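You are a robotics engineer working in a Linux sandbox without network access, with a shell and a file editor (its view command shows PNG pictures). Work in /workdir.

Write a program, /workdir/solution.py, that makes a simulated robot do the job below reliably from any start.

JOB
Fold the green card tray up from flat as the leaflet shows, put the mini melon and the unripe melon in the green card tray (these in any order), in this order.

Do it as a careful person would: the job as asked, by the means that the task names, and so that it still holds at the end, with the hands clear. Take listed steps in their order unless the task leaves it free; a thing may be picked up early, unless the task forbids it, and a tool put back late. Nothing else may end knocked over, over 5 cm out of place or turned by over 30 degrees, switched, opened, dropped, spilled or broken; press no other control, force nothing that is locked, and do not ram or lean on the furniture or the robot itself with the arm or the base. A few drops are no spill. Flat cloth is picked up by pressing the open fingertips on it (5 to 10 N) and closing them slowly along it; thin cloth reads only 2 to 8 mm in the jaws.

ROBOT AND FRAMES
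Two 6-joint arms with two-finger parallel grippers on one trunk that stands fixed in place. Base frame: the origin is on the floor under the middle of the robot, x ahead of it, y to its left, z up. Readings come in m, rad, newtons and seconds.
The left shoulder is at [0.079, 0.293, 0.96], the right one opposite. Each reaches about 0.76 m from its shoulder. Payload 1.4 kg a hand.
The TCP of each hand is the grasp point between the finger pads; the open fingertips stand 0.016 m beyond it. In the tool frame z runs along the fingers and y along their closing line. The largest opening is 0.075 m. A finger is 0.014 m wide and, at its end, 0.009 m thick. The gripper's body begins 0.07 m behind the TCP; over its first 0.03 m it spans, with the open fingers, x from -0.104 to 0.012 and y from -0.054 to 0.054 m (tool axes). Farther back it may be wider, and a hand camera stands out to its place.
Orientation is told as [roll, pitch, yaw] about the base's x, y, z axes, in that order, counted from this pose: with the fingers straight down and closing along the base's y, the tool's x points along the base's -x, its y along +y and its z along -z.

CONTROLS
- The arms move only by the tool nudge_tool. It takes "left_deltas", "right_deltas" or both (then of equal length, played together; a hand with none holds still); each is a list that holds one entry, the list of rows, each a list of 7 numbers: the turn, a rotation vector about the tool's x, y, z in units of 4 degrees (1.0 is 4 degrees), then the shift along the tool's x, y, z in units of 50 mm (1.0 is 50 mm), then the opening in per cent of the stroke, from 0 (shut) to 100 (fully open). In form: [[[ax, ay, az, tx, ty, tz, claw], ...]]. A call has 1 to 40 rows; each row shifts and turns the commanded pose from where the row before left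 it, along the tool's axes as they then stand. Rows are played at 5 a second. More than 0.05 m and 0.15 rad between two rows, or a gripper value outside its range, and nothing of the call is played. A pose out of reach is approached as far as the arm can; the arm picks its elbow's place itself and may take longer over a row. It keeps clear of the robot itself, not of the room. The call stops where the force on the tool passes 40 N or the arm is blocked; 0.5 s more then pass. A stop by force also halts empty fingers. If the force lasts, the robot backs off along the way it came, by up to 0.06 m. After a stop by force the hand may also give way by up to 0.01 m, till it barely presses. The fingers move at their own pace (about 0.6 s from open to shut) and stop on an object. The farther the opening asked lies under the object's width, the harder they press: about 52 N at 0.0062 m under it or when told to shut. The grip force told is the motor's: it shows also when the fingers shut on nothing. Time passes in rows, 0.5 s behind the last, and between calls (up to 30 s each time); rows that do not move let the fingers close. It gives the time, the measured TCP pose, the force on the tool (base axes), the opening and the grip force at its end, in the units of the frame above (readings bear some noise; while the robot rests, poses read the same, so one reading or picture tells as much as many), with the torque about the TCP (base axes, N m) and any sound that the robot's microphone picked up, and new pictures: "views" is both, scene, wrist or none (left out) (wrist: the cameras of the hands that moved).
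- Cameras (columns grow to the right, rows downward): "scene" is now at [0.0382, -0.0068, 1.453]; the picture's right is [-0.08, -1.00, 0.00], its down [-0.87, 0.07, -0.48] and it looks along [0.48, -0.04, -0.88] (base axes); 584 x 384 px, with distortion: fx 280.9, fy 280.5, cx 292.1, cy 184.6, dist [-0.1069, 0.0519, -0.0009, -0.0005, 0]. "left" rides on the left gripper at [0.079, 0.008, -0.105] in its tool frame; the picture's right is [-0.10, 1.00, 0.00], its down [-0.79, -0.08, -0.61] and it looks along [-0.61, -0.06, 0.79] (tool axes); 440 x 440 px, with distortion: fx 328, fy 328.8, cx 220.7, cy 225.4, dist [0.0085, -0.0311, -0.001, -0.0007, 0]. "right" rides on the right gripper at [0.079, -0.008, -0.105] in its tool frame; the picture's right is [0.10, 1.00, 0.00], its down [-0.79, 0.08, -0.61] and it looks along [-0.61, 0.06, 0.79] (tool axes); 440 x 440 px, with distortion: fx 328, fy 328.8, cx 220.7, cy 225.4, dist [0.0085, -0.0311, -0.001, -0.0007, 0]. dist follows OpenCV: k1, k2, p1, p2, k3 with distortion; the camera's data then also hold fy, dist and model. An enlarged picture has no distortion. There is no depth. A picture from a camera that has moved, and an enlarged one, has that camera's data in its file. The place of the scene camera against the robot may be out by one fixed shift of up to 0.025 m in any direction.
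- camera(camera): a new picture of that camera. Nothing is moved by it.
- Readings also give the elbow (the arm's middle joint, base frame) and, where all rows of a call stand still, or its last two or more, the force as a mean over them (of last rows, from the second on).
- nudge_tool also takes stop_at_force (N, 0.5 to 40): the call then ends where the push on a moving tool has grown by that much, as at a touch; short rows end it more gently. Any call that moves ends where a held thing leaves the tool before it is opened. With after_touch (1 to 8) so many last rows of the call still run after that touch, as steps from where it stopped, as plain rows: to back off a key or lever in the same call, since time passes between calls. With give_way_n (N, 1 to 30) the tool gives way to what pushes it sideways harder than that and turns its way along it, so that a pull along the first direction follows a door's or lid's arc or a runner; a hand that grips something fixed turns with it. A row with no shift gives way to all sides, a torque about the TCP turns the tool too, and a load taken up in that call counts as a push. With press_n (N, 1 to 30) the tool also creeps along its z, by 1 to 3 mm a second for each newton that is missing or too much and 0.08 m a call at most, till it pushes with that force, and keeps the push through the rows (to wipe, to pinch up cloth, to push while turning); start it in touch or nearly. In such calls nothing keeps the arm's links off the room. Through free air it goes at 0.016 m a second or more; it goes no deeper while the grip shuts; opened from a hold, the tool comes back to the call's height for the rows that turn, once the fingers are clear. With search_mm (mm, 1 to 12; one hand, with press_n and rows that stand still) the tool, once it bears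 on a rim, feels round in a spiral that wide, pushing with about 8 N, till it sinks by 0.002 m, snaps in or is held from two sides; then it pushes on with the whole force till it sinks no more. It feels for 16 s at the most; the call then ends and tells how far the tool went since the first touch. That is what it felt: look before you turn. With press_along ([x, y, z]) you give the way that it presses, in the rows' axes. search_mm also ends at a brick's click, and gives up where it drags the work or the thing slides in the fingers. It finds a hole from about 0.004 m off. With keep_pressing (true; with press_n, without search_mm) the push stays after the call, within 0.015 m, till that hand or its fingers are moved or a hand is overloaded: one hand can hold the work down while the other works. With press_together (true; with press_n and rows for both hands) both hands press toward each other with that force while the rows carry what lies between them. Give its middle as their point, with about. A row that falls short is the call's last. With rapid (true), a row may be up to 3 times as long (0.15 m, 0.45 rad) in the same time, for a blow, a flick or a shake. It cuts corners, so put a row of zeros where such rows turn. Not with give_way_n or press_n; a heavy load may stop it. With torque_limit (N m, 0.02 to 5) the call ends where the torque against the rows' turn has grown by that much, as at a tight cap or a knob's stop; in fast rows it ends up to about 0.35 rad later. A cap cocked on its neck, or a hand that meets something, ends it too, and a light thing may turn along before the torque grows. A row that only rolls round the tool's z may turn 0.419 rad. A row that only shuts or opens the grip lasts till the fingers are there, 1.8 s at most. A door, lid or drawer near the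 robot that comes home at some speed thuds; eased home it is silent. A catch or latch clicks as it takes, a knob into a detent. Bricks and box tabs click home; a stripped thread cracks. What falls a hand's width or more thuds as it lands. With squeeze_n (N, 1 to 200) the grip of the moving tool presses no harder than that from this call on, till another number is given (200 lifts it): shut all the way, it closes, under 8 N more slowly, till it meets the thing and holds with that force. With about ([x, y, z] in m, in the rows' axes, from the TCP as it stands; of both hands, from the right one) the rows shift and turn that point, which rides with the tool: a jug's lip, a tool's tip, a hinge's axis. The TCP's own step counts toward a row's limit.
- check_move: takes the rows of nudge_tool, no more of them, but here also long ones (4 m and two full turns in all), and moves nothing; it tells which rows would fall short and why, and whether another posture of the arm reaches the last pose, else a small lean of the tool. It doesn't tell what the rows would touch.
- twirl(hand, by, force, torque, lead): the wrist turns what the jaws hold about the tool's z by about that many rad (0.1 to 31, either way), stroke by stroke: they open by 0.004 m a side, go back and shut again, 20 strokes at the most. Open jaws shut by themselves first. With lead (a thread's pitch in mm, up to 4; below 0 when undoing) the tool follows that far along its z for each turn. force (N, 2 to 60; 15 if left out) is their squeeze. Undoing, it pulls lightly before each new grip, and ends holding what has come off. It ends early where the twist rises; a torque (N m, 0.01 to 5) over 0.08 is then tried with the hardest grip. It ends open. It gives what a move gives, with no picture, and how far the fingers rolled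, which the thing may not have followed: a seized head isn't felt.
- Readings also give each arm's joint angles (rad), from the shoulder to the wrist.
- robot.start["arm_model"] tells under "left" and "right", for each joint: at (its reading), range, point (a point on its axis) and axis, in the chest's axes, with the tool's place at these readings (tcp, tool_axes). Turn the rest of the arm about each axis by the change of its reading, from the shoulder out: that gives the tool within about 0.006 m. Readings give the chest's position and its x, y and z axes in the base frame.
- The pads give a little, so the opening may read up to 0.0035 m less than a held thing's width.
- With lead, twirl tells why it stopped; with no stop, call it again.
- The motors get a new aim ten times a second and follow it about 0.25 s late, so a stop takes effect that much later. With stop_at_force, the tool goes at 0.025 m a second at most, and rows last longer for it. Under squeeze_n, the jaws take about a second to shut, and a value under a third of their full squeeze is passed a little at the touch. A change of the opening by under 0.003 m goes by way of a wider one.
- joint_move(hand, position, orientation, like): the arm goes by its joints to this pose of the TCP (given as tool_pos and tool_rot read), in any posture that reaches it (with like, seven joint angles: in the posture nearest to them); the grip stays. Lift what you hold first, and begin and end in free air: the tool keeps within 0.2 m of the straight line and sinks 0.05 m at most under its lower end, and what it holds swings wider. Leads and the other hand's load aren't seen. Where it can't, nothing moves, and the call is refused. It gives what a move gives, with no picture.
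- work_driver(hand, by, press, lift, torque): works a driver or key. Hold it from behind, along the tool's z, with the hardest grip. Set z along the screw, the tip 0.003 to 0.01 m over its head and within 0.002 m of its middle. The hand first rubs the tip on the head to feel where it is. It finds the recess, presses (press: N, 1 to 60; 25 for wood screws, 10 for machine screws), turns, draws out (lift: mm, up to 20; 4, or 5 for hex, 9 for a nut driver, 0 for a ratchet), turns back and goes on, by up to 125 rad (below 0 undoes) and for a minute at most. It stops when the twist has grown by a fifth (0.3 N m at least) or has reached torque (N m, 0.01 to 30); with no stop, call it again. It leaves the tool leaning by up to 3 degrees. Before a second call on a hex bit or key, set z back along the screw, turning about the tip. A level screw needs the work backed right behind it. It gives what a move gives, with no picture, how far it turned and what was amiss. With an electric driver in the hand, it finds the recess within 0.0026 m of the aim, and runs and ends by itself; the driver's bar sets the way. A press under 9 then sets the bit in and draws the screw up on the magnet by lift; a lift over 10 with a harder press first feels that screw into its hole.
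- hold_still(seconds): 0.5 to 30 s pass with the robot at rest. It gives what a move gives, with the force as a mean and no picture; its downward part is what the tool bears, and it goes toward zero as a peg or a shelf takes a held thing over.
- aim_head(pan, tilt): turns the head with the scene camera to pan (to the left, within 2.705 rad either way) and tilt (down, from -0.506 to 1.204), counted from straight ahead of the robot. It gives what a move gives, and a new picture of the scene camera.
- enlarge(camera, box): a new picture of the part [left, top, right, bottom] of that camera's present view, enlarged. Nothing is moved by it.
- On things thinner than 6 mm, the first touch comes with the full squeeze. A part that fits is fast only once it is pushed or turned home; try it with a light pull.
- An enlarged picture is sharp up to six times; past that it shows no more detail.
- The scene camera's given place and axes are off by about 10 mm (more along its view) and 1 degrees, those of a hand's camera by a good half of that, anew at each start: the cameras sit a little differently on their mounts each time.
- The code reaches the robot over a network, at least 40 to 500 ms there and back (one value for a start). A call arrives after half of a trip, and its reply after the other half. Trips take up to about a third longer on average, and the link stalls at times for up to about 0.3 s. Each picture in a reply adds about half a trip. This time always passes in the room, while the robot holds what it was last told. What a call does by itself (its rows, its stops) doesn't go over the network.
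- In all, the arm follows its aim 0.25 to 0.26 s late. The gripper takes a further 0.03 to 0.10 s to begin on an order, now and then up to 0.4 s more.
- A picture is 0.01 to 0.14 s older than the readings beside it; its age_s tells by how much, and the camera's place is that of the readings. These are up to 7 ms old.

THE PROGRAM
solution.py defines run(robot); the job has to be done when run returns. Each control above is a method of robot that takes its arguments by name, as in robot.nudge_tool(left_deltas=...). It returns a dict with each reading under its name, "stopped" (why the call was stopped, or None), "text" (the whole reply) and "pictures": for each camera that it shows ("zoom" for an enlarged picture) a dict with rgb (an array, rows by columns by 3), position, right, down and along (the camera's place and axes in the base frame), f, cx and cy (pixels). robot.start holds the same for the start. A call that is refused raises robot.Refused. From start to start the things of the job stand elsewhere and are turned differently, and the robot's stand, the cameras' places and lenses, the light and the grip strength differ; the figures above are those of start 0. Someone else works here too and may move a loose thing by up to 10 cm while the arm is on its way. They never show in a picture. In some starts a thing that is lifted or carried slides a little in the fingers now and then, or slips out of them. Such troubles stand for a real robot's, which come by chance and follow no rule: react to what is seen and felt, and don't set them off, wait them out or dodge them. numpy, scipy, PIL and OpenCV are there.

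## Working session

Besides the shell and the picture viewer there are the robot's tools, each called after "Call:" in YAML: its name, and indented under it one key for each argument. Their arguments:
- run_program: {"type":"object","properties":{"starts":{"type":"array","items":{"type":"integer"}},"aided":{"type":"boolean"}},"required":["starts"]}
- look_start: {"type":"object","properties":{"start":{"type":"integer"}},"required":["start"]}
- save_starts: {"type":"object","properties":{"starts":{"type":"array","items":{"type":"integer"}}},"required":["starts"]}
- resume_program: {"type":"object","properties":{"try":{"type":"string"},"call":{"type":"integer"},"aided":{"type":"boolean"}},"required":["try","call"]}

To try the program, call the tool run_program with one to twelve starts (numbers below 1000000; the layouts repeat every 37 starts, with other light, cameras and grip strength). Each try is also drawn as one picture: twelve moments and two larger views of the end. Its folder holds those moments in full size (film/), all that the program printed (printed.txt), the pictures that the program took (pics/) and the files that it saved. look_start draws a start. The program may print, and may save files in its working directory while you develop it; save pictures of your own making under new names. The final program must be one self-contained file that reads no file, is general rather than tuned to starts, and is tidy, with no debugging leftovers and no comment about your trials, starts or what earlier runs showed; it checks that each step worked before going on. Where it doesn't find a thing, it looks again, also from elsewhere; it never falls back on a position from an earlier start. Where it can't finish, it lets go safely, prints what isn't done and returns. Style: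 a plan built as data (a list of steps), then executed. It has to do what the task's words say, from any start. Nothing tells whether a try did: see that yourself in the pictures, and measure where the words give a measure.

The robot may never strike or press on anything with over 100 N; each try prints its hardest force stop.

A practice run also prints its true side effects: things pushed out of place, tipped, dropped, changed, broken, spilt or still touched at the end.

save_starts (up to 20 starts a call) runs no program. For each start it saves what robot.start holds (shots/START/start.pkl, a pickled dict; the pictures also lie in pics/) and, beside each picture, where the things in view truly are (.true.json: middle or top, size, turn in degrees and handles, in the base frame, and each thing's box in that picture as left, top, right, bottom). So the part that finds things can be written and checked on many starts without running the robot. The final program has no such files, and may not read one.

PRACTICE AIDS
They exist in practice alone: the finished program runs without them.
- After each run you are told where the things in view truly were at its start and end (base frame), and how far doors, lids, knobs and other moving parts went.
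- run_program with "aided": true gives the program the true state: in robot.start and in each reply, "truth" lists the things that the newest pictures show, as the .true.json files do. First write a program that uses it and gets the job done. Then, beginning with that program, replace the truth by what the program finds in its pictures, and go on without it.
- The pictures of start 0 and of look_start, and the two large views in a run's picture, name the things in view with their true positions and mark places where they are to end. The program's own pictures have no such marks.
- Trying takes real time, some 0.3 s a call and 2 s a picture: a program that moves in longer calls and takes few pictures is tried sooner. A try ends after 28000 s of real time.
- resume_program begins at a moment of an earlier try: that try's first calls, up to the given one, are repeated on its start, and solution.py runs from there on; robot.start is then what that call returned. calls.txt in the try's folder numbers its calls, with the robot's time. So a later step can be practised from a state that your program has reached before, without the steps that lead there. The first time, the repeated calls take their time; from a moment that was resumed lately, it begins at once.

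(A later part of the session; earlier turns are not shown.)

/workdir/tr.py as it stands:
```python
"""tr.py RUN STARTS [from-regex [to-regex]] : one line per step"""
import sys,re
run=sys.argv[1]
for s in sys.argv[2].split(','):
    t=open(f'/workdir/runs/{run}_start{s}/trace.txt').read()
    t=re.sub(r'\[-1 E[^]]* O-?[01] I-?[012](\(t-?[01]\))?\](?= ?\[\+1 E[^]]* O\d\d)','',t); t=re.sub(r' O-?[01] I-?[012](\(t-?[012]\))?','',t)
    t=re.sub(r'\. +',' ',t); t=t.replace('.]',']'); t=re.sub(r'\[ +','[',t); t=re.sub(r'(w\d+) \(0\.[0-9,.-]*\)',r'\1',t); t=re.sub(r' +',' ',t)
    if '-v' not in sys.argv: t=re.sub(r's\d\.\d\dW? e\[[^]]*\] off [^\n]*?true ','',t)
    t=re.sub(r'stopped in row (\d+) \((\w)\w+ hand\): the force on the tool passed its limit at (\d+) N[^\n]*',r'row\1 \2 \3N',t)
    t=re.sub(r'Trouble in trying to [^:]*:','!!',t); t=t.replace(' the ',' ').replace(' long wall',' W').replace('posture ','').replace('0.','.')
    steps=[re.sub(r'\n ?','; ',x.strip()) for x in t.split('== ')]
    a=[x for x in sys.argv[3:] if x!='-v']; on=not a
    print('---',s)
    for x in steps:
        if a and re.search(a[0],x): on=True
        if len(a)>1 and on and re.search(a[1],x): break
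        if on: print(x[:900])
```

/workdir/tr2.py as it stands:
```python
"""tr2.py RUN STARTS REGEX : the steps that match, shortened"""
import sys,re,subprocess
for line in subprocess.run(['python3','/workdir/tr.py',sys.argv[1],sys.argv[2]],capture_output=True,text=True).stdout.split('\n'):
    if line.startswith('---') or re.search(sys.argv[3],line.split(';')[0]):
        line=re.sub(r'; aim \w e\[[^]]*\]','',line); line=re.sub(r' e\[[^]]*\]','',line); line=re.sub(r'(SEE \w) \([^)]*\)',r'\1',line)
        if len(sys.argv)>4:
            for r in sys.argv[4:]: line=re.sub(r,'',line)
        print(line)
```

```bash
cd /workdir && python3 tr2.py 049 0,1,3,5,6,11,16,19,29,34 'roll|press|seat' 'hold \[[^]]*\] ' | grep -v '^---' | cut -c1-520; grep -n -A16 "def roll_flap" old/c7/f_steps.py; grep -n -A16 "def press" old/c7/f_steps.py
```

```text
#367 727s roll inner wall of right end over; r at [195 -3 95] z(-.00,.17) x-90; pushed r [107 -2 34] F[5 -5 3] w32 W88,88 [+1 E90,90 O89 I150(t98)]; STOP #375 row4 l 40N; !! right hand was stopped: row4 l 40N; SEE l W87,87 [+1 E90,90 O89 I111(t53)]
#386 759s roll inner wall of right end over; r at [116 -0 71] z(.00,.17) x-90; STOP #399 row30 r 42N; !! right hand was stopped: row30 r 42N; SEE l W88,87 [+1 E89,89 O52 I111(t53)]
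#410 802s roll inner wall of right end over; r at [115 -1 72] z(.00,.17) x-90; STOP #423 row31 r 41N; !! right hand was stopped: row31 r 41N; SEE l W89,87 [+1 E100,94 O52 I111(t53)]
#434 845s roll inner wall of right end over; r at [115 -1 72] z(.00,.17) x-90; STOP #447 row30 r 43N; !! right hand was stopped: row30 r 43N; SEE l W90,87 [+1 E100,94 O52 I111(t53)]; Stopped: could not roll inner wall of right end over Not done: close right end; close left end; put melons in tray.
#352 638s roll inner wall of right end over; r at [192 2 91] z(.00,.00) x-90; pushed r [105 -1 34] F[-2 4 12] w31 W88,87 [+1 E90,90 O89 I152(t98)]; pinched r [111 0 36] F[-2 7 10] w9 W88,87 [+1 E90,90 O90 I180(t69)]; SEE r W88,87 [+1 E89,89 O52 I112(t53)]
#366 658s roll inner wall of right end over; r at [113 1 70] z(.00,.00) x-90; STOP #372 row31 r 42N; !! right hand was stopped: row31 r 42N; SEE l W88,87 [+1 E89,98 O52 I106(t53)]
#383 688s roll inner wall of right end over; r at [120 3 76] z(.00,.00) x-90; STOP #396 row31 r 40N; !! right hand was stopped: row31 r 40N; SEE l W88,92 [+1 E103,98 O52 I108(t50)]
#407 731s roll inner wall of right end over; r at [119 2 74] z(.00,.00) x-90; STOP #420 row31 r 41N; !! right hand was stopped: row31 r 41N; SEE l W89,92 [+1 E103,98 O52 I111(t52)]; Stopped: could not roll inner wall of right end over Not done: close right end; close left end; put melons in tray.
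#308 646s roll inner wall of right end over; r at [197 3 89] z(-.10,-.00) x-90; pushed r [108 3 25] F[0 -2 5] w31 W86,90 [+1 E92,94 O90 I151(t99)]; pinched r [122 2 26] F[-9 7 4] w10 W86,90 [+1 E90,90 O90 I179(t70)]; SEE r W86,90 [+1 E90,90 O90 I179(t69)]
#322 668s press tabs of right end home; r at [120 -1 67] z(.00,.17) x-90; pressed r [122 -4 65] F[0 -0 26] w0 W86,90 [+1 E90,90 O90 I179(t70)]; SEE r W86,90 [+1 E90,90 O90 I179(t69)]
#333 681s press tabs of right end home; r at [120 -1 67] z(.00,.17) x-90; pressed r [123 -5 65] F[-1 1 26] w0 W86,90 [+1 E90,90 O90 I178(t70)]; SEE r W86,90 [+1 E90,90 O90 I178(t69)]
#344 694s press tabs of right end home; r at [119 -1 67] z(.00,.17) x-90; pressed r [123 -4 65] F[0 2 28] w0 W86,90 [+1 E90,90 O90 I178(t70)]; SEE r W86,90 [+1 E90,90 O90 I178(t70)]
#355 708s press tabs of right end home; r at [119 -1 67] z(.00,.17) x-90; pressed r [123 -5 65] F[-0 -0 26] w0 W86,90 [+1 E90,90 O90 I178(t70)]; SEE r W86,90 [+1 E90,90 O90 I178(t70)]; Stopped: could not press tabs of right end home Not done: close right end; close left end; put melons in tray.
#296 661s roll inner wall of right end over; r at [195 5 89] z(-.00,.17) x-90; SHORT call 302 5.8s for 31 rows; pushed r [102 6 58] F[-3 3 2] w54 W86,85 [+1 E92,90 O88 I116(t91)]; pinched r [110 6 60] F[-6 5 4] w10 W86,86 [+1 E90,90 O89 I162(t95)]; SHORT call 307 1.3s for 6 rows; !! a pose is out of right arm's reach; SEE l W85,84 [+1 E90,90 O89 I85(t51)]
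#319 698s roll inner wall of right end over; r at [123 2 92] z(.00,.32) x-90; pushed r [99 2 33] F[-5 4 1] w30 W85,85 [+1 E89,89 O89 I151(t92)]; pinched r [107 2 35] F[-7 6 2] w8 W85,85 [+1 E90,90 O90 I180(t69)]; SEE r W85,84 [+1 E88,88 O52 I111(t52)]
#342 733s roll inner wall of right end over; r at [110 5 75] z(.00,.32) x-90; pushed r [109 1 57] F[3 -2 38] w31 W85,92 [+1 E93,122 O79 I114(t62)]; pinched r [110 1 59] F[3 -4 35] w20 W85,92 [+1 E92,123 O86 I114(t4)]; SEE r W85,84 [+1 E92,88 O52 I98(t36)]
#358 756s roll inner wall of right end over; r at [116 5 85] z(.00,.32) x-90; pushed r [99 5 33] F[-5 5 1] w30 W85,85 [+1 E89,89 O88 I154(t64)]; pinched r [108 5 33] F[-6 5 -0] w8 W85,84 [+1 E90,90 O90 I180(t67)]; SEE r W85,84 [+1 E89,88 O52 I100(t36)]; Stopped: could not roll inner wall of right end over Not done: close right end; close left end; put melons in tray.
385:    def roll_flap(self, step):
386-        """The stroke, and then a pinch that rises a little, so that the tabs pass over the floor."""
387-        rig, before = self.rig, self.rig.clicks
388-        posture = self.push_through(step)
389-        arm, last, out = posture.arm, posture.pose(-1), -posture.path[0].lead
390-        shut = last.shifted(out * (last.opening - 0.008) / 2 + UP * 0.003).opened(0.0)
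391-        rig.move(arm, [shut.shifted(-out * 0.004)] * 2 + [shut] * 3)
392-        self.note("pinched", arm)
393-        clear = shut.shifted(-out * 0.004).opened(0.035)
394-        rig.move(arm, [clear] * 3)
395-        self.clicks[step.end] = rig.clicks - before
396-        self.withdraw(step, arm, [clear.shifted(UP * 0.08)])
397-
398-    def press_top(self, step):
399-        before = self.rig.clicks
400-        posture = self.get_set(step)
401-        self.descend(posture.arm, posture.pose(0).shifted(UP * 0.012))
398:    def press_top(self, step):
399-        before = self.rig.clicks
400-        posture = self.get_set(step)
401-        self.descend(posture.arm, posture.pose(0).shifted(UP * 0.012))
402-        self.rig.move(posture.arm, posture.aims(), step=0.004)
403-        self.note("pressed", posture.arm)
404-        self.clicks[step.end] += self.rig.clicks - before
405-        self.withdraw(step, posture.arm, [posture.pose(0).shifted(UP * 0.02)])
406-
407-    # ---- the melons
408-
409-    def holds(self, arm):
410-        """Whether a hand has a melon in its jaws."""
411-        if self.held and self.rig.pose(self.held.arm).opening < 0.035:
412-            self.held = None
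413-        return bool(self.held) and self.held.arm == arm
414-
```

```bash
cd /workdir && python3 tr.py 050 2,11,16,29 'pick up' | cut -c1-800
```

```text
--- 2
#423 863s pick up unripe melon; melons m [.683 -.21 .771] off [8 -2 -1] -0 u [.586 -.192 .771] off [8 -1 -1] 6; grasp r short 0 tilt 18 slope 7 skew 4; melons m [.672 -.204 .759] off [-3 4 -13] 4 u [.575 -.189 .762] off [-3 2 -10] 3; grasp r short 0 tilt 18 slope 7 skew 0; stage 1 lag [1 -0 0] now [2 1 2] r [299 222 63] F[-0 0 1] w75; melons m [.674 -.205 .761] off [-1 3 -11] 3 u [.578 -.189 .761] off [-0 2 -11] 4; grasp r short 0 tilt 18 slope 7 skew 1; stage 2 lag [1 -1 -2] now [-1 -0 -0] r [293 227 34] F[2 -5 0] w75; melons m [.676 -.207 .762] off [1 1 -10] 5 u [.58 -.189 .756] off [2 2 -16] 5; grasp r short 0 tilt 18 slope 7 skew 2; stage 3 lag [1 -0 -1] now [0 -1 4] r [285 231 7] F[3 -7 8] w75; gripped r [284 228 6] F[1 -6 7] w53; risen r [285 226 76] F[1 -3 -4] w53
#437 901s lay unripe melon in tray; aim r e[-2 0 5]; laid -12 r [51 0 5] F[5 -4 11] w53; aim r e[-7 2 5]; melons m [.687 -.209 .771] off [9 -1 -1] 0 u [.378 .067 .774] off [-1 -9 4] 1
#455 928s pick up mini melon; melons m [.687 -.209 .771] off [9 -1 -1] 0 u [.378 .067 .774] off [-1 -9 4] 1; grasp r short 8 tilt 32 slope 25 skew 1; melons m [.679 -.205 .756] off [1 3 -16] 4; grasp r short 8 tilt 32 slope 25 skew 4; stage 1 lag [1 2 2] now [3 -1 3] r [301 318 63] F[2 -8 0] w74; melons m [.683 -.204 .755] off [5 4 -17] 5; grasp r short 8 tilt 32 slope 25 skew 5; stage 2 lag [3 -0 -1] now [1 3 -0] r [291 338 37] F[-0 1 1] w74; melons m [.687 -.202 .752] off [9 6 -20] 4; grasp r short 8 tilt 32 slope 25 skew 4; stage 3 lag [-0 -1 -3] now [-1 -3 10] r [284 343 15] F[5 -11 17] w74; !! fingers did not get round mini melon; aim l e[-1 -1 -0]
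#472 960s pick up mini melon; melons m [.687 -.209 .771] off [9 -1 -1] 0 u [.379 .067 .773] off [-0 -9 3] 2; grasp r short 8 tilt 32 slope 25 skew 1; melons m [.676 -.207 .759] off [-2 1 -13] 3; grasp r short 8 tilt 22 slope 21 skew 3; stage 1 lag [3 0 -0] now [-0 -1 -0] r [293 320 66] F[1 -5 1] w74; melons m [.679 -.209 .758] off [1 -1 -14] 3; grasp r short 8 tilt 22 slope 21 skew 3; stage 2 lag [2 -0 -0] now [-1 -2 1] r [291 333 41] F[0 1 1] w74; melons m [.682 -.208 .756] off [4 -0 -16] 4; grasp r short 8 tilt 22 slope 21 skew 4; stage 3 lag [1 -1 -3] now [1 2 -1] r [288 344 10] F[-2 5 -0] w74; gripped r [288 345 11] F[2 -5 2] w53; risen r [286 351 91] F[2 -8 -1] w53
#483 990s lay mini melon in tray; aim r e[-4 1 7]; laid -3 r [-63 9 22] F[-1 1 5] w53; aim r e[-2 4 1]; melons m [.389 .186 .774] off [0 -8 4] -2 u [.379 .068 .774] off [-0 -8 4] 2
--- 11
#531 895s pick up unripe melon; melons m [.802 -.224 .771] off [-0 -9 -1] 1 u [.707 -.256 .772] off [-2 -6 0] -1; grasp r short 8 tilt 30 slope 29 skew 1; melons m [.801 -.229 .781] off [-1 -14 9] -9 u [.709 -.251 .774] off [-0 -1 2] -7; grasp r short 8 tilt 30 slope 29 skew 7; stage 1 lag [-1 1 1] now [1 -1 3] r [259 352 81] F[3 -8 0] w72; melons m [.799 -.231 .78 ] off [-3 -16 8] -9 u [.706 -.252 .773] off [-3 -2 1] -6; grasp r short 8 tilt 30 slope 29 skew 6; stage 2 lag [1 1 -1] now [-2 3 -0] r [258 368 55] F[2 -10 0] w72; melons m [.799 -.233 .779] off [-3 -18 7] -7 u [.706 -.254 .771] off [-3 -4 -1] -6; grasp r short 8 tilt 30 slope 29 skew 6; stage 3 lag [-2 1 -2] now [2 1 1] r [254 379 29] F[-0 3 -0] w72; gripped r [258 374 25] F[2 -8 1] w54; risen r [259 372 71] F[1 -4 -2] w54
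#545 929s lay unripe melon in tray; aim r e[3 -3 0]; laid 1 r [51 -4 26] F[-5 1 5] w54; aim r e[6 -6 1]; melons m [.802 -.224 .771] off [-0 -9 -1] 1 u [.383 .004 .773] off [5 -2 3] -1
#560 951s pick up mini melon; melons m [.802 -.224 .771] off [-0 -9 -1] 0 u [.383 .003 .773] off [5 -3 3] -1; grasp r short 20 tilt 54 slope 50 skew 9; melons m [.798 -.219 .78 ] off [-4 -4 8] -9; grasp r short 20 tilt 54 slope 50 skew 15; stage 1 lag [-0 1 -1] now [-0 1 1] r [220 414 82] F[2 -6 2] w74; melons m [.797 -.222 .778] off [-5 -7 6] -9; grasp r short 20 tilt 54 slope 50 skew 15; stage 2 lag [-0 1 -2] now [1 0 0] r [217 434 62] F[4 -10 2] w74; melons m [.797 -.223 .777] off [-5 -8 5] -8; grasp r short 20 tilt 54 slope 50 skew 15; stage 3 lag [0 1 -2] now [-3 4 -0] r [213 460 49] F[2 -9 3] w74; gripped r [215 455 43] F[0 -2 1] w52; STOP #571 stopped in row 4 (right hand): held thing left tool; commanded pose is now the; !! right hand was stopped: stopped in row 4 (right hand): hel
#579 978s pick up mini melon; melons m [.808 -.23 .771] off [-0 -9 -1] -3 u [.383 .003 .773] off [5 -3 3] -1; grasp r short 25 tilt 57 slope 57 skew 1; melons m [.804 -.223 .78 ] off [-4 -2 8] -10; grasp r short 20 tilt 54 slope 50 skew 13; stage 1 lag [1 3 -2] now [3 2 0] r [219 420 81] F[2 -7 2] w75; melons m [.804 -.228 .776] off [-4 -7 4] -10; grasp r short 20 tilt 54 slope 50 skew 13; stage 2 lag [1 -1 -3] now [-1 3 -1] r [221 444 63] F[4 -9 3] w75; melons m [.804 -.228 .777] off [-4 -7 5] -8; grasp r short 20 tilt 54 slope 50 skew 12; stage 3 lag [-2 -1 -5] now [-7 22 7] r [215 472 68] F[1 -7 12] w74; gripped r [222 463 43] F[2 -9 4] w50; STOP #590 stopped in row 4 (right hand): held thing left tool; commanded pose is now the; !! right hand was stopped: stopped in row 4 (right hand):
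#598 1006s pick up mini melon; melons m [.812 -.235 .771] off [-1 -9 -1] -3 u [.382 .003 .773] off [4 -3 3] -2; grasp r short 25 tilt 57 slope 57 skew 1; melons m [.81 -.229 .779] off [-3 -3 7] -8; grasp r short 25 tilt 57 slope 57 skew 3; stage 1 lag [1 -0 2] now [-1 3 2] r [238 424 84] F[2 -7 2] w72; melons m [.808 -.228 .778] off [-5 -2 6] -8; grasp r short 25 tilt 57 slope 57 skew 3; stage 2 lag [1 0 -1] now [-0 1 -1] r [228 444 65] F[3 -10 2] w72; melons m [.808 -.229 .777] off [-5 -3 5] -8; grasp r short 25 tilt 57 slope 57 skew 2; stage 3 lag [-1 -0 -2] now [-0 1 -1] r [219 466 49] F[4 -8 3] w72; gripped r [220 461 42] F[-2 1 2] w47; STOP #609 stopped in row 4 (right hand): held thing left tool; commanded pose is now the; !! right hand was stopped: stopped in row 4 (right hand): hel
#617 1034s pick up mini melon; melons m [.818 -.24 .771] off [-1 -9 -1] -2 u [.383 .003 .773] off [5 -3 3] -1; grasp r short 25 tilt 57 slope 56 skew 11; melons m [.817 -.234 .78 ] off [-2 -3 8] -9; grasp r short 25 tilt 57 slope 57 skew 8; stage 1 lag [0 1 1] now [-1 3 2] r [242 431 84] F[2 -7 2] w75; melons m [.816 -.233 .778] off [-3 -2 6] -10; grasp r short 25 tilt 57 slope 57 skew 9; stage 2 lag [0 1 -3] now [2 1 -1] r [229 452 64] F[3 -9 3] w75; melons m [.815 -.234 .776] off [-4 -3 4] -10; grasp r short 25 tilt 57 slope 57 skew 8; stage 3 lag [-1 -1 -3] now [-0 1 1] r [223 472 49] F[3 -9 3] w75; STOP #627 stopped in row 1 (right hand): held thing left tool; commanded pose is now the; !! right hand was stopped: stopped in row 1 (right hand): held thing left tool; commanded pose is no
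#635 1060s pick up mini melon; melons u [.383 .003 .773] off [5 -3 3] -0; melons u [.359 .052 .769] off [-19 46 -1] -1; melons u [.378 .008 .792] off [-0 2 22] -9; !! mini melon is not seen; aim l e[0 0 0]
#656 1081s pick up mini melon; melons u [.382 .003 .774] off [4 -3 4] -1; melons u [.359 .051 .769] off [-19 45 -1] -1; melons u [.377 .007 .793] off [-1 1 23] -9; !! mini melon is not seen; aim l e[0 0 0]; Stopped: could not pick up mini melon Not done: put melons in tray.
--- 16
#749 1577s pick up unripe melon; melons m [.636 -.058 .771] off [10 -1 -1] 1 u [.551 -.112 .772] off [8 -1 0] 3; grasp r short 0 tilt 18 slope 7 skew 3; melons m [.626 -.056 .771] off [0 1 -1] -2 u [.544 -.109 .768] off [1 2 -4] -2; grasp r short 0 tilt 18 slope 7 skew 8; stage 1 lag [1 -0 -0] now [-0 -0 1] r [168 193 68] F[-1 1 1] w74; melons m [.632 -.058 .767] off [6 -1 -5] 0 u [.546 -.112 .766] off [3 -1 -6] -2; grasp r short 0 tilt 18 slope 7 skew 8; stage 2 lag [1 -1 -1] now [1 1 -0] r [175 204 39] F[4 -5 1] w74; melons m [.629 -.057 .77 ] off [3 -0 -2] -2 u [.547 -.112 .765] off [4 -1 -7] -1; grasp r short 0 tilt 18 slope 7 skew 7; stage 3 lag [1 0 -1] now [1 -0 1] r [177 214 13] F[0 -2 0] w74; gripped r [178 213 11] F[1 -2 2] w53; risen r [177 211 82] F[-4 6 -2] w53
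#763 1612s lay unripe melon in tray; aim r e[2 -0 1]; laid -7 r [51 -2 10] F[2 -1 6] w53; aim r e[1 -3 1]; melons m [.636 -.058 .771] off [10 -1 -1] 2 u [.371 .036 .773] off [5 -4 3] 0
#780 1638s pick up mini melon; melons m [.636 -.058 .771] off [10 -1 -1] 2 u [.37 .037 .773] off [4 -3 3] -1; grasp l short 0 tilt 49 slope 13 skew 1; melons m [.632 -.071 .77 ] off [6 -14 -2] -2; grasp l short 8 tilt 49 slope 13 skew 1; stage 1 lag [1 -1 1] now [2 -2 1] l [97 258 66] F[-3 -6 1] w75; melons m [.631 -.073 .77 ] off [5 -16 -2] -1; grasp l short 8 tilt 49 slope 13 skew 0; stage 2 lag [-1 -1 -1] now [1 1 -0] l [113 273 46] F[-3 -9 0] w75; melons m [.63 -.073 .77 ] off [4 -16 -2] -8; grasp l short 8 tilt 49 slope 13 skew 6; stage 3 lag [-1 0 -2] now [1 -0 -2] l [125 290 27] F[-4 -9 1] w75; gripped l [125 289 25] F[2 7 -1] w53; risen l [122 286 90] F[-0 -1 -4] w53
#791 1666s lay mini melon in tray; aim l e[0 -1 2]; laid -12 l [-50 -1 15] F[-1 -2 9] w53; aim l e[-0 0 3]; melons m [.387 .168 .774] off [4 -3 4] -3 u [.371 .036 .773] off [5 -4 3] -0
--- 29
#474 1108s pick up unripe melon; melons m [.776 -.18 .771] off [6 -1 -1] -0 u [.686 -.136 .772] off [5 -1 -0] 1; grasp r short 8 tilt 38 slope 20 skew 4; melons m [.78 -.167 .783] off [10 12 11] 3 u [.69 -.123 .778] off [9 12 6] 2; grasp r short 8 tilt 42 slope 26 skew 3; stage 1 lag [-1 1 -2] now [-0 -2 -0] r [244 260 75] F[2 -6 1] w73; melons m [.784 -.162 .783] off [14 17 11] -2 u [.688 -.124 .776] off [7 11 4] 2; grasp r short 8 tilt 42 slope 26 skew 3; stage 2 lag [1 0 -1] now [0 2 -1] r [238 277 55] F[2 -7 2] w73; melons m [.777 -.168 .785] off [7 11 13] 5 u [.687 -.124 .773] off [6 11 1] 3; grasp r short 8 tilt 42 slope 26 skew 4; stage 3 lag [-1 1 -1] now [0 -0 5] r [231 289 34] F[3 -12 8] w73; gripped r [228 288 32] F[1 -1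 6] w53; risen r [229 284 77] F[0 -4 -2] w53
#488 1150s lay unripe melon in tray; aim r e[-1 1 1]; laid 1 r [-57 -1 27] F[-2 3 5] w53; aim r e[-4 -0 -6]; melons m [.777 -.181 .771] off [5 -2 -1] 1 u [.38 .108 .773] off [1 -2 3] 5
#503 1178s pick up mini melon; melons m [.777 -.181 .771] off [5 -2 -1] 0 u [.38 .108 .773] off [1 -2 3] 4; grasp r short 8 tilt 61 slope 32 skew 16; melons m [.784 -.163 .784] off [12 16 12] 5; grasp r short 14 tilt 60 slope 39 skew 17; stage 1 lag [2 1 1] now [4 4 -1] r [291 338 80] F[1 -9 2] w73; melons m [.781 -.168 .783] off [9 11 11] 4; grasp r short 14 tilt 60 slope 39 skew 17; stage 2 lag [-2 -0 -4] now [-1 -0 -1] r [291 353 60] F[1 -8 1] w73; melons m [.782 -.167 .782] off [10 12 10] 0; grasp r short 14 tilt 60 slope 39 skew 14; stage 3 lag [-3 -0 -3] now [3 3 1] r [284 378 50] F[1 -10 4] w73; gripped r [281 376 47] F[2 -9 2] w54; risen r [282 374 113] F[1 -7 -2] w54
#514 1202s lay mini melon in tray; aim r e[1 -2 -0]; laid -0 r [53 -2 31] F[-1 2 6] w54; aim r e[3 -10 -0]; melons m [.394 .003 .771] off [-2 2 1] 10 u [.381 .105 .773] off [2 -3 3] 4
```

```bash
cd /workdir && ls && wc -l src/*.py dev.py && cat mk.sh
```

```text
__pycache__
all.py
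body.py
cmap.py
col.py
crop.py
dev.py
e1.py
e2.py
e3.py
e4.py
e5.py
e6.py
e7.py
e8.py
e9.py
ed.py
geo.py
leaf.pkl
lib0.py
mk.sh
mock.out
mock.py
mock_all.txt
mont.py
old
p.out
pics
runs
shots
solution.py
src
start0
t.py
t1.py
t10.py
t2.py
t3.py
t4.py
t5.py
t6.py
t7.py
t8.py
t9.py
tab.py
top.py
tr.py
tr.sh
tr2.py
v
vlib.py
   227 src/a_arm.py
    99 src/b_tray.py
    98 src/c_rig.py
   432 src/d_plan.py
   395 src/e_see.py
   543 src/f_steps.py
   132 src/g_run.py
   120 dev.py
  2046 total
#!/bin/bash
cd /workdir; cat src/*.py "$@" > solution.py; python3 -m py_compile solution.py
```

```bash
cd /workdir && cat src/a_arm.py src/b_tray.py
```

```text
"""Folds a roll-end card tray up from its flat blank and puts two melons into it."""
from collections import Counter
from contextlib import suppress
from dataclasses import dataclass, field, replace
from functools import partial
from itertools import islice, product
from typing import Callable

import cv2
import numpy as np
from scipy.optimize import least_squares
from scipy.spatial.transform import Rotation

# ------------------------------------------------------------------ geometry
# Vectors lie along an array's last axis, so most functions here take one item or many.

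UP = np.array([0.0, 0.0, 1.0])
TOOL_DOWN = np.diag([-1.0, 1.0, -1.0])
TABLE = 0.740


class StepFailed(Exception):
    """A step could not be carried out."""


def each(values):
    """Numbers, made ready to scale as many vectors."""
    return np.asarray(values)[..., None]


def dot(a, b):
    return (a * b).sum(-1)


def length(v):
    return np.linalg.norm(v, axis=-1)


def unit(v):
    return v / each(length(v))


def turn(vector):
    """Rotation matrix of a rotation vector."""
    return cv2.Rodrigues(np.asarray(vector, float))[0]


def turn_vector(matrix):
    return Rotation.from_matrix(matrix).as_rotvec()


def heading(angle):
    return np.stack([np.cos(angle), np.sin(angle), np.zeros_like(angle)], -1)


def axes(z, x):
    """Tool axes with the fingers along z and the camera's side as near to x as can be."""
    z = unit(z)
    x = unit(x - z * each(dot(x, z)))
    return np.stack([x, np.cross(z, x), z], -1)


# ------------------------------------------------------------------ the arms

ARMS = ("left", "right")
OTHER = {"left": "right", "right": "left"}
MIRROR = {"left": -1, "right": 1}
ARM_BASE = {"left": np.array([0.06, 0.3, 0.96]), "right": np.array([0.06, -0.3, 0.96])}
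SHOULDER, UPPER_ARM, FOREARM, WRIST, ELBOW_BEND = 0.02, 0.264, 0.2523, 0.0741, 0.24
WRIST_TO_TCP = np.array([0.0441, 0.0, 0.1662])
JOINT_LOW = np.array([-2.583, -1.536, ELBOW_BEND + 0.1, -1.536, 0.035, -2.01])
JOINT_HIGH = np.array([3.019, 2.059, 3.054, 1.536, 3.107, 2.01])
JOINT_STIFFNESS = np.array([200.0, 200.0, 200.0, 20.0, 20.0, 20.0])
FINGERTIP = np.array([0.0, 0.0, 0.016])
FINGER_WIDTH, FINGER_THICKNESS, FULL_OPENING = 0.014, 0.009, 0.075


@dataclass
class Pose:
    """Place and axes of a hand's TCP, and the opening of its jaws."""
    p: np.ndarray
    R: np.ndarray
    opening: float = 0.0

    def shifted(self, by):
        return Pose(self.p + by, self.R, self.opening)

    def opened(self, opening):
        return Pose(self.p, self.R, opening)

    @property
    def tip(self):
        return self.p + self.R @ FINGERTIP


def joints_for(arm, pose):
    """The six joint angles that give a pose; not numbers where it is too far."""
    wrist = pose.p - pose.R @ WRIST_TO_TCP - ARM_BASE[arm]
    swing = np.arctan2(wrist[..., 1], wrist[..., 0])
    out, z = heading(swing), pose.R[..., 2]
    yaw = np.arcsin(np.clip(dot(z, heading(swing + np.pi / 2)), -1, 1))
    pitch = np.arctan2(dot(z, out), z[..., 2]) % (2 * np.pi)
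    ahead = dot(wrist, out) - SHOULDER - WRIST * np.sin(pitch)
    above = wrist[..., 2] - WRIST * np.cos(pitch)
    cosine = (ahead ** 2 + above ** 2 - UPPER_ARM ** 2 - FOREARM ** 2) / (2 * UPPER_ARM * FOREARM)
    elbow = np.arccos(np.where(np.abs(cosine) <= 1, cosine, np.nan))
    shoulder = np.arctan2(ahead, above) - np.arctan2(FOREARM * np.sin(elbow), UPPER_ARM + FOREARM * cosine)
    unrolled = out * each(np.cos(pitch)) - UP * each(np.sin(pitch))
    roll = np.arctan2(-dot(unrolled, pose.R[..., 1]), dot(unrolled, pose.R[..., 0]))
    m = MIRROR[arm]
    return np.stack([m * swing, shoulder, elbow + ELBOW_BEND, pitch - shoulder - elbow - ELBOW_BEND,
                     np.pi / 2 - m * yaw, m * roll], -1)


def joint_room(q):
    """How far the nearest joint is from the end of its range."""
    return np.nan_to_num(np.minimum(q - JOINT_LOW, JOINT_HIGH - q).min(-1), nan=-1.0)


def spare_reach(q):
    """About how much farther the arm could stretch."""
    return 0.0645 * ((q[..., 2] - ELBOW_BEND) ** 2 - (JOINT_LOW[2] - ELBOW_BEND) ** 2)


def chain(arm, q, opening=0.0):
    """The pose at these joint angles, with a point on each joint's axis and the axes."""
    m, q = MIRROR[arm], np.moveaxis(q, -1, 0)
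    out, side = heading(m * q[0]), heading(m * q[0] + np.pi / 2)

    def link(angle):
        return out * each(np.sin(angle)) + UP * each(np.cos(angle))

    pitch, yaw, roll = q[1] + q[2] + q[3], each(m * (np.pi / 2 - q[4])), each(m * q[5])
    shoulder = ARM_BASE[arm] + SHOULDER * out
    elbow = shoulder + UPPER_ARM * link(q[1])
    wrist = elbow + FOREARM * link(q[1] + q[2] - ELBOW_BEND)
    centre = wrist + WRIST * link(pitch)
    unrolled, z = link(pitch + np.pi / 2), link(pitch) * np.cos(yaw) + side * np.sin(yaw)
    R = axes(z, unrolled * np.cos(roll) + np.cross(z, unrolled) * np.sin(roll))
    return (Pose(centre + R @ WRIST_TO_TCP, R, opening),
            np.stack([shoulder - SHOULDER * out, shoulder, elbow, wrist, centre, centre]),
            np.stack([m * np.cross(out, side), side, side, side, m * unrolled, m * z]))


def pushing_joints(arm, pose, force):
    """The aim under which the soft joints hold this pose and push with the fingertips."""
    q = joints_for(arm, pose)
    _, points, directions = chain(arm, q)
    return q + np.moveaxis(dot(directions, np.cross(pose.tip - points, force)), 0, -1) / JOINT_STIFFNESS


def pushing(arm, pose, force):
    q = pushing_joints(arm, pose, force)
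    return pose if np.isnan(q).any() else chain(arm, q, pose.opening)[0]


def raised(arm, q, height):
    """Joint angles on the way up till the fingertips are this high: straight up, else by the shoulder alone."""
    way, pose = [q], chain(arm, q)[0]
    while pose.tip[2] < height and len(way) < 12:
        q = joints_for(arm, pose.shifted(UP * 0.025))
        way.append(q if joint_room(q) > 0.05 else way[-1] - [0, 0.05, 0, 0, 0, 0])
        pose = chain(arm, way[-1])[0]
    return way


def joint_way(corners):
    """Joint angles in small steps along straight lines between the corners."""
    way = [corners[0]]
    for a, b in zip(corners, corners[1:]):
        count = int(np.ceil(np.abs((b - a) / [0.08, 0.08, 0.1, 0.12, 0.12, 0.13]).max()))
        way += [a + (b - a) * (k + 1) / count for k in range(count)]
    return np.array(way)


def ball_row(start, end, radius, count):
    centres = np.linspace(start, end, count, axis=-2)
    return np.concatenate([centres, np.full_like(centres[..., :1], radius)], -1)


FINGER_BALLS = np.vstack([ball_row((0, 0.0045, 0.010), (0, 0.0045, -0.012), 0.007, 3),
                          ball_row((-0.008, 0.0085, -0.025), (-0.008, 0.0135, -0.06), 0.014, 3),
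                          ball_row((-0.02, 0.0075, -0.018), (-0.09, 0.0135, -0.06), 0.012, 5)])
HAND_BALLS = np.vstack([FINGER_BALLS, FINGER_BALLS * [1, -1, 1, 1],
                        *(ball_row((-0.089, y, -0.085), (-0.003, y, -0.085), 0.017, 5) for y in (-0.039, 0, 0.039)),
                        ball_row((0.02, 0, -0.1), (0.06, 0, -0.105), 0.008, 4), [[0.083, 0, -0.11, 0.02]],
                        ball_row((-0.044, 0, -0.11), (-0.044, 0, -0.166), 0.036, 3)])
FINGERS_END, HAND_END = 2 * len(FINGER_BALLS), len(HAND_BALLS)
BALL_SIDES = np.sign(HAND_BALLS[:, 1]) * (np.arange(HAND_END) < FINGERS_END)


def arm_balls(arm, q, opening):
    """Balls (x, y, z, radius) that fill the arm: first the fingers, then the hand's body and the links."""
    pose, (_, shoulder, elbow, wrist, centre, _), directions = chain(arm, q)
    local = HAND_BALLS[:, :3] + each(each(opening) * BALL_SIDES) * [0, 0.5, 0]
    hand = pose.p[..., None, :] + local @ np.swapaxes(pose.R, -1, -2)
    along = unit(wrist - elbow)
    knee = elbow + 0.06 * (along * np.sin(ELBOW_BEND) + np.cross(along, directions[1]) * np.cos(ELBOW_BEND))
    return np.concatenate([np.concatenate([hand, np.ones_like(hand[..., :1]) * HAND_BALLS[:, 3:]], -1),
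                           ball_row(centre, centre - 0.072 * MIRROR[arm] * directions[4], 0.036, 3),
                           ball_row(centre, wrist, 0.04, 3), ball_row(wrist, knee, 0.04, 8),
                           ball_row(knee, elbow, 0.051, 2), ball_row(elbow, shoulder, 0.04, 7)], -2)


def ball_gaps(a, b):
    """The gap of each ball in a to each in b."""
    square = each(dot(a[..., :3], a[..., :3])) + dot(b[:, :3], b[:, :3]) - 2 * a[..., :3] @ b[:, :3].T
    return np.sqrt(np.maximum(square, 0)) - a[..., 3:] - b[:, 3]


def gap_between(a, b):
    """The least gap of each set of balls in a to the set b."""
    return ball_gaps(a, b).min((-2, -1))


def overhang(R, lead):
    """The angle by which the leading side of the shut fingers hangs over; a card's edge sticks under it."""
    edges = R @ np.array([(x, y, -1) for x in (0, -1) for y in (-0.27, 0.27)]).T
    return np.arctan2(lead @ edges, UP @ edges).max(-1)


def touching(point, R, lead, thickness):
    """The pose in which a fingertip this thick reaches down to a point's height and, along lead, just up to it."""
    below, ahead = (each(np.abs(way @ R[..., :2]) @ [FINGER_WIDTH / 2, thickness / 2]) for way in (UP, lead))
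    return Pose(point - R @ FINGERTIP + UP * below - lead * ahead, R, np.zeros(R.shape[:-2]))


# ------------------------------------------------------------------ the tray
# Tray axes: u along its length, v across, h up. A side is -1 or +1 along u (an end) or v (a long wall).

CARD = 0.003
SIDES = (-1, 1)
HALF_LENGTH, HALF_WIDTH, EAR_HINGE = 0.1233, 0.069, 0.120
WALL, OUTER, STRIP, INNER = 0.0634, 0.063, 0.0068, 0.0595
EAR_OUTLINE = np.array([(0, 0.0025), (0.062, 0.0025), (0.062, 0.047), (0.039, 0.059), (0, 0.0617)])
KEPT_SHARE = 0.6  # of the angle to which a crease is held for a while
CREASES = ([("wall", s) for s in SIDES] + [("ear", e, s) for e in SIDES for s in SIDES]
           + [(name, e) for name in ("outer", "inner") for e in SIDES])


def rectangle(depth, half_width):
    return np.array([(0, -half_width), (depth, -half_width), (depth, half_width), (0, half_width)])


@dataclass
class Tray:
    """Place of the tray and the angle of each crease; "inner" is the sum of an end wall's two top creases."""
    x: float
    y: float
    yaw: float
    angles: dict = field(default_factory=lambda: dict.fromkeys(CREASES, 0.0))

    @classmethod
    def of(cls, numbers):
        return cls(*numbers[:3], dict(zip(CREASES, numbers[3:])))

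    def numbers(self):
        return np.array([self.x, self.y, self.yaw, *(self.angles[crease] for crease in CREASES)])

    def way(self, u, v, h=0.0):
        c, s = np.cos(self.yaw), np.sin(self.yaw)
        return np.array([c * u - s * v, s * u + c * v, h])

    def at(self, u, v, h=0.0):
        return self.way(u, v, h) + [self.x, self.y, TABLE]

    def local(self, point):
        d = point - self.at(0, 0)
        return np.array([d @ self.way(1, 0), d @ self.way(0, 1), d[2]])

    def folded(self, changes):
        return Tray(self.x, self.y, self.yaw, {**self.angles, **changes})

    def degrees(self, *crease):
        return np.degrees(self.angles[crease])

    def distance_to(self, other):
        """About how far the corners of the floor lie from the other's."""
        return np.hypot(self.x - other.x, self.y - other.y) + 0.12 * abs(self.yaw - other.yaw)

    def toward(self, goal, share):
        here = np.array([self.x, self.y, self.yaw])
        return Tray(*here + share * (np.array([goal.x, goal.y, goal.yaw]) - here), self.angles)

    def swung(self, u, spin):
        """The tray, turned about a point on its middle line."""
        x, y, _ = self.at(u, 0) - turn(UP * spin) @ self.way(u, 0)
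        return Tray(x, y, self.yaw + spin, self.angles)

    def panels(self):
        """For each panel: a point on its hinge, the way away from the hinge, the way along it, and its outline."""
        found = {"floor": (self.at(-HALF_LENGTH, 0, CARD / 2), self.way(1, 0), self.way(0, 1),
                           rectangle(2 * HALF_LENGTH, HALF_WIDTH))}
        for s in SIDES:
            angle = self.angles["wall", s]
            rising, inward = self.way(0, s * np.cos(angle), np.sin(angle)), self.way(0, -s * np.sin(angle), np.cos(angle))
            hinge = self.at(0, s * HALF_WIDTH, CARD / 2)
            found["wall", s] = hinge, rising, self.way(1, 0), rectangle(WALL, EAR_HINGE)
            for e in SIDES:
                angle = self.angles["ear", e, s]
                found["ear", e, s] = (hinge + self.way(e * EAR_HINGE, 0),
                                      self.way(e, 0) * np.cos(angle) + inward * np.sin(angle), rising, EAR_OUTLINE)
        for e in SIDES:
            hinge, angle = self.at(e * HALF_LENGTH, 0, CARD / 2), self.angles["outer", e]
            for name, depth, half in (("outer", OUTER, 0.0705), ("strip", STRIP, 0.0645), ("inner", INNER, 0.0645)):
                rising = self.way(e * np.cos(angle), 0, np.sin(angle))
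                found[name, e] = hinge, rising, self.way(0, 1), rectangle(depth, half)
                hinge, angle = hinge + depth * rising, angle + self.angles["inner", e] / 2
        return found

    def corners(self):
        return np.vstack([hinge + outline @ [rising, along] for hinge, rising, along, outline in self.panels().values()])

    def room_for(self, balls, ignoring=()):
        """Each ball's gap to the nearest panel that is not ignored."""
        gaps = []
        for name, (hinge, rising, along, outline) in self.panels().items():
            if name not in ignoring:
                local = (balls[..., :3] - hinge) @ np.column_stack([rising, along, np.cross(rising, along)])
                gaps.append(length(local - np.clip(local, [*outline.min(0), 0], [*outline.max(0), 0])))
        return np.min(gaps, 0) - balls[..., 3] - CARD / 2


PLACE_FOR_WALLS, PLACE_FOR_ENDS = Tray(0.41, 0.08, np.radians(-55)), Tray(0.42, 0.03, np.radians(-80))  # where the arms work best
```

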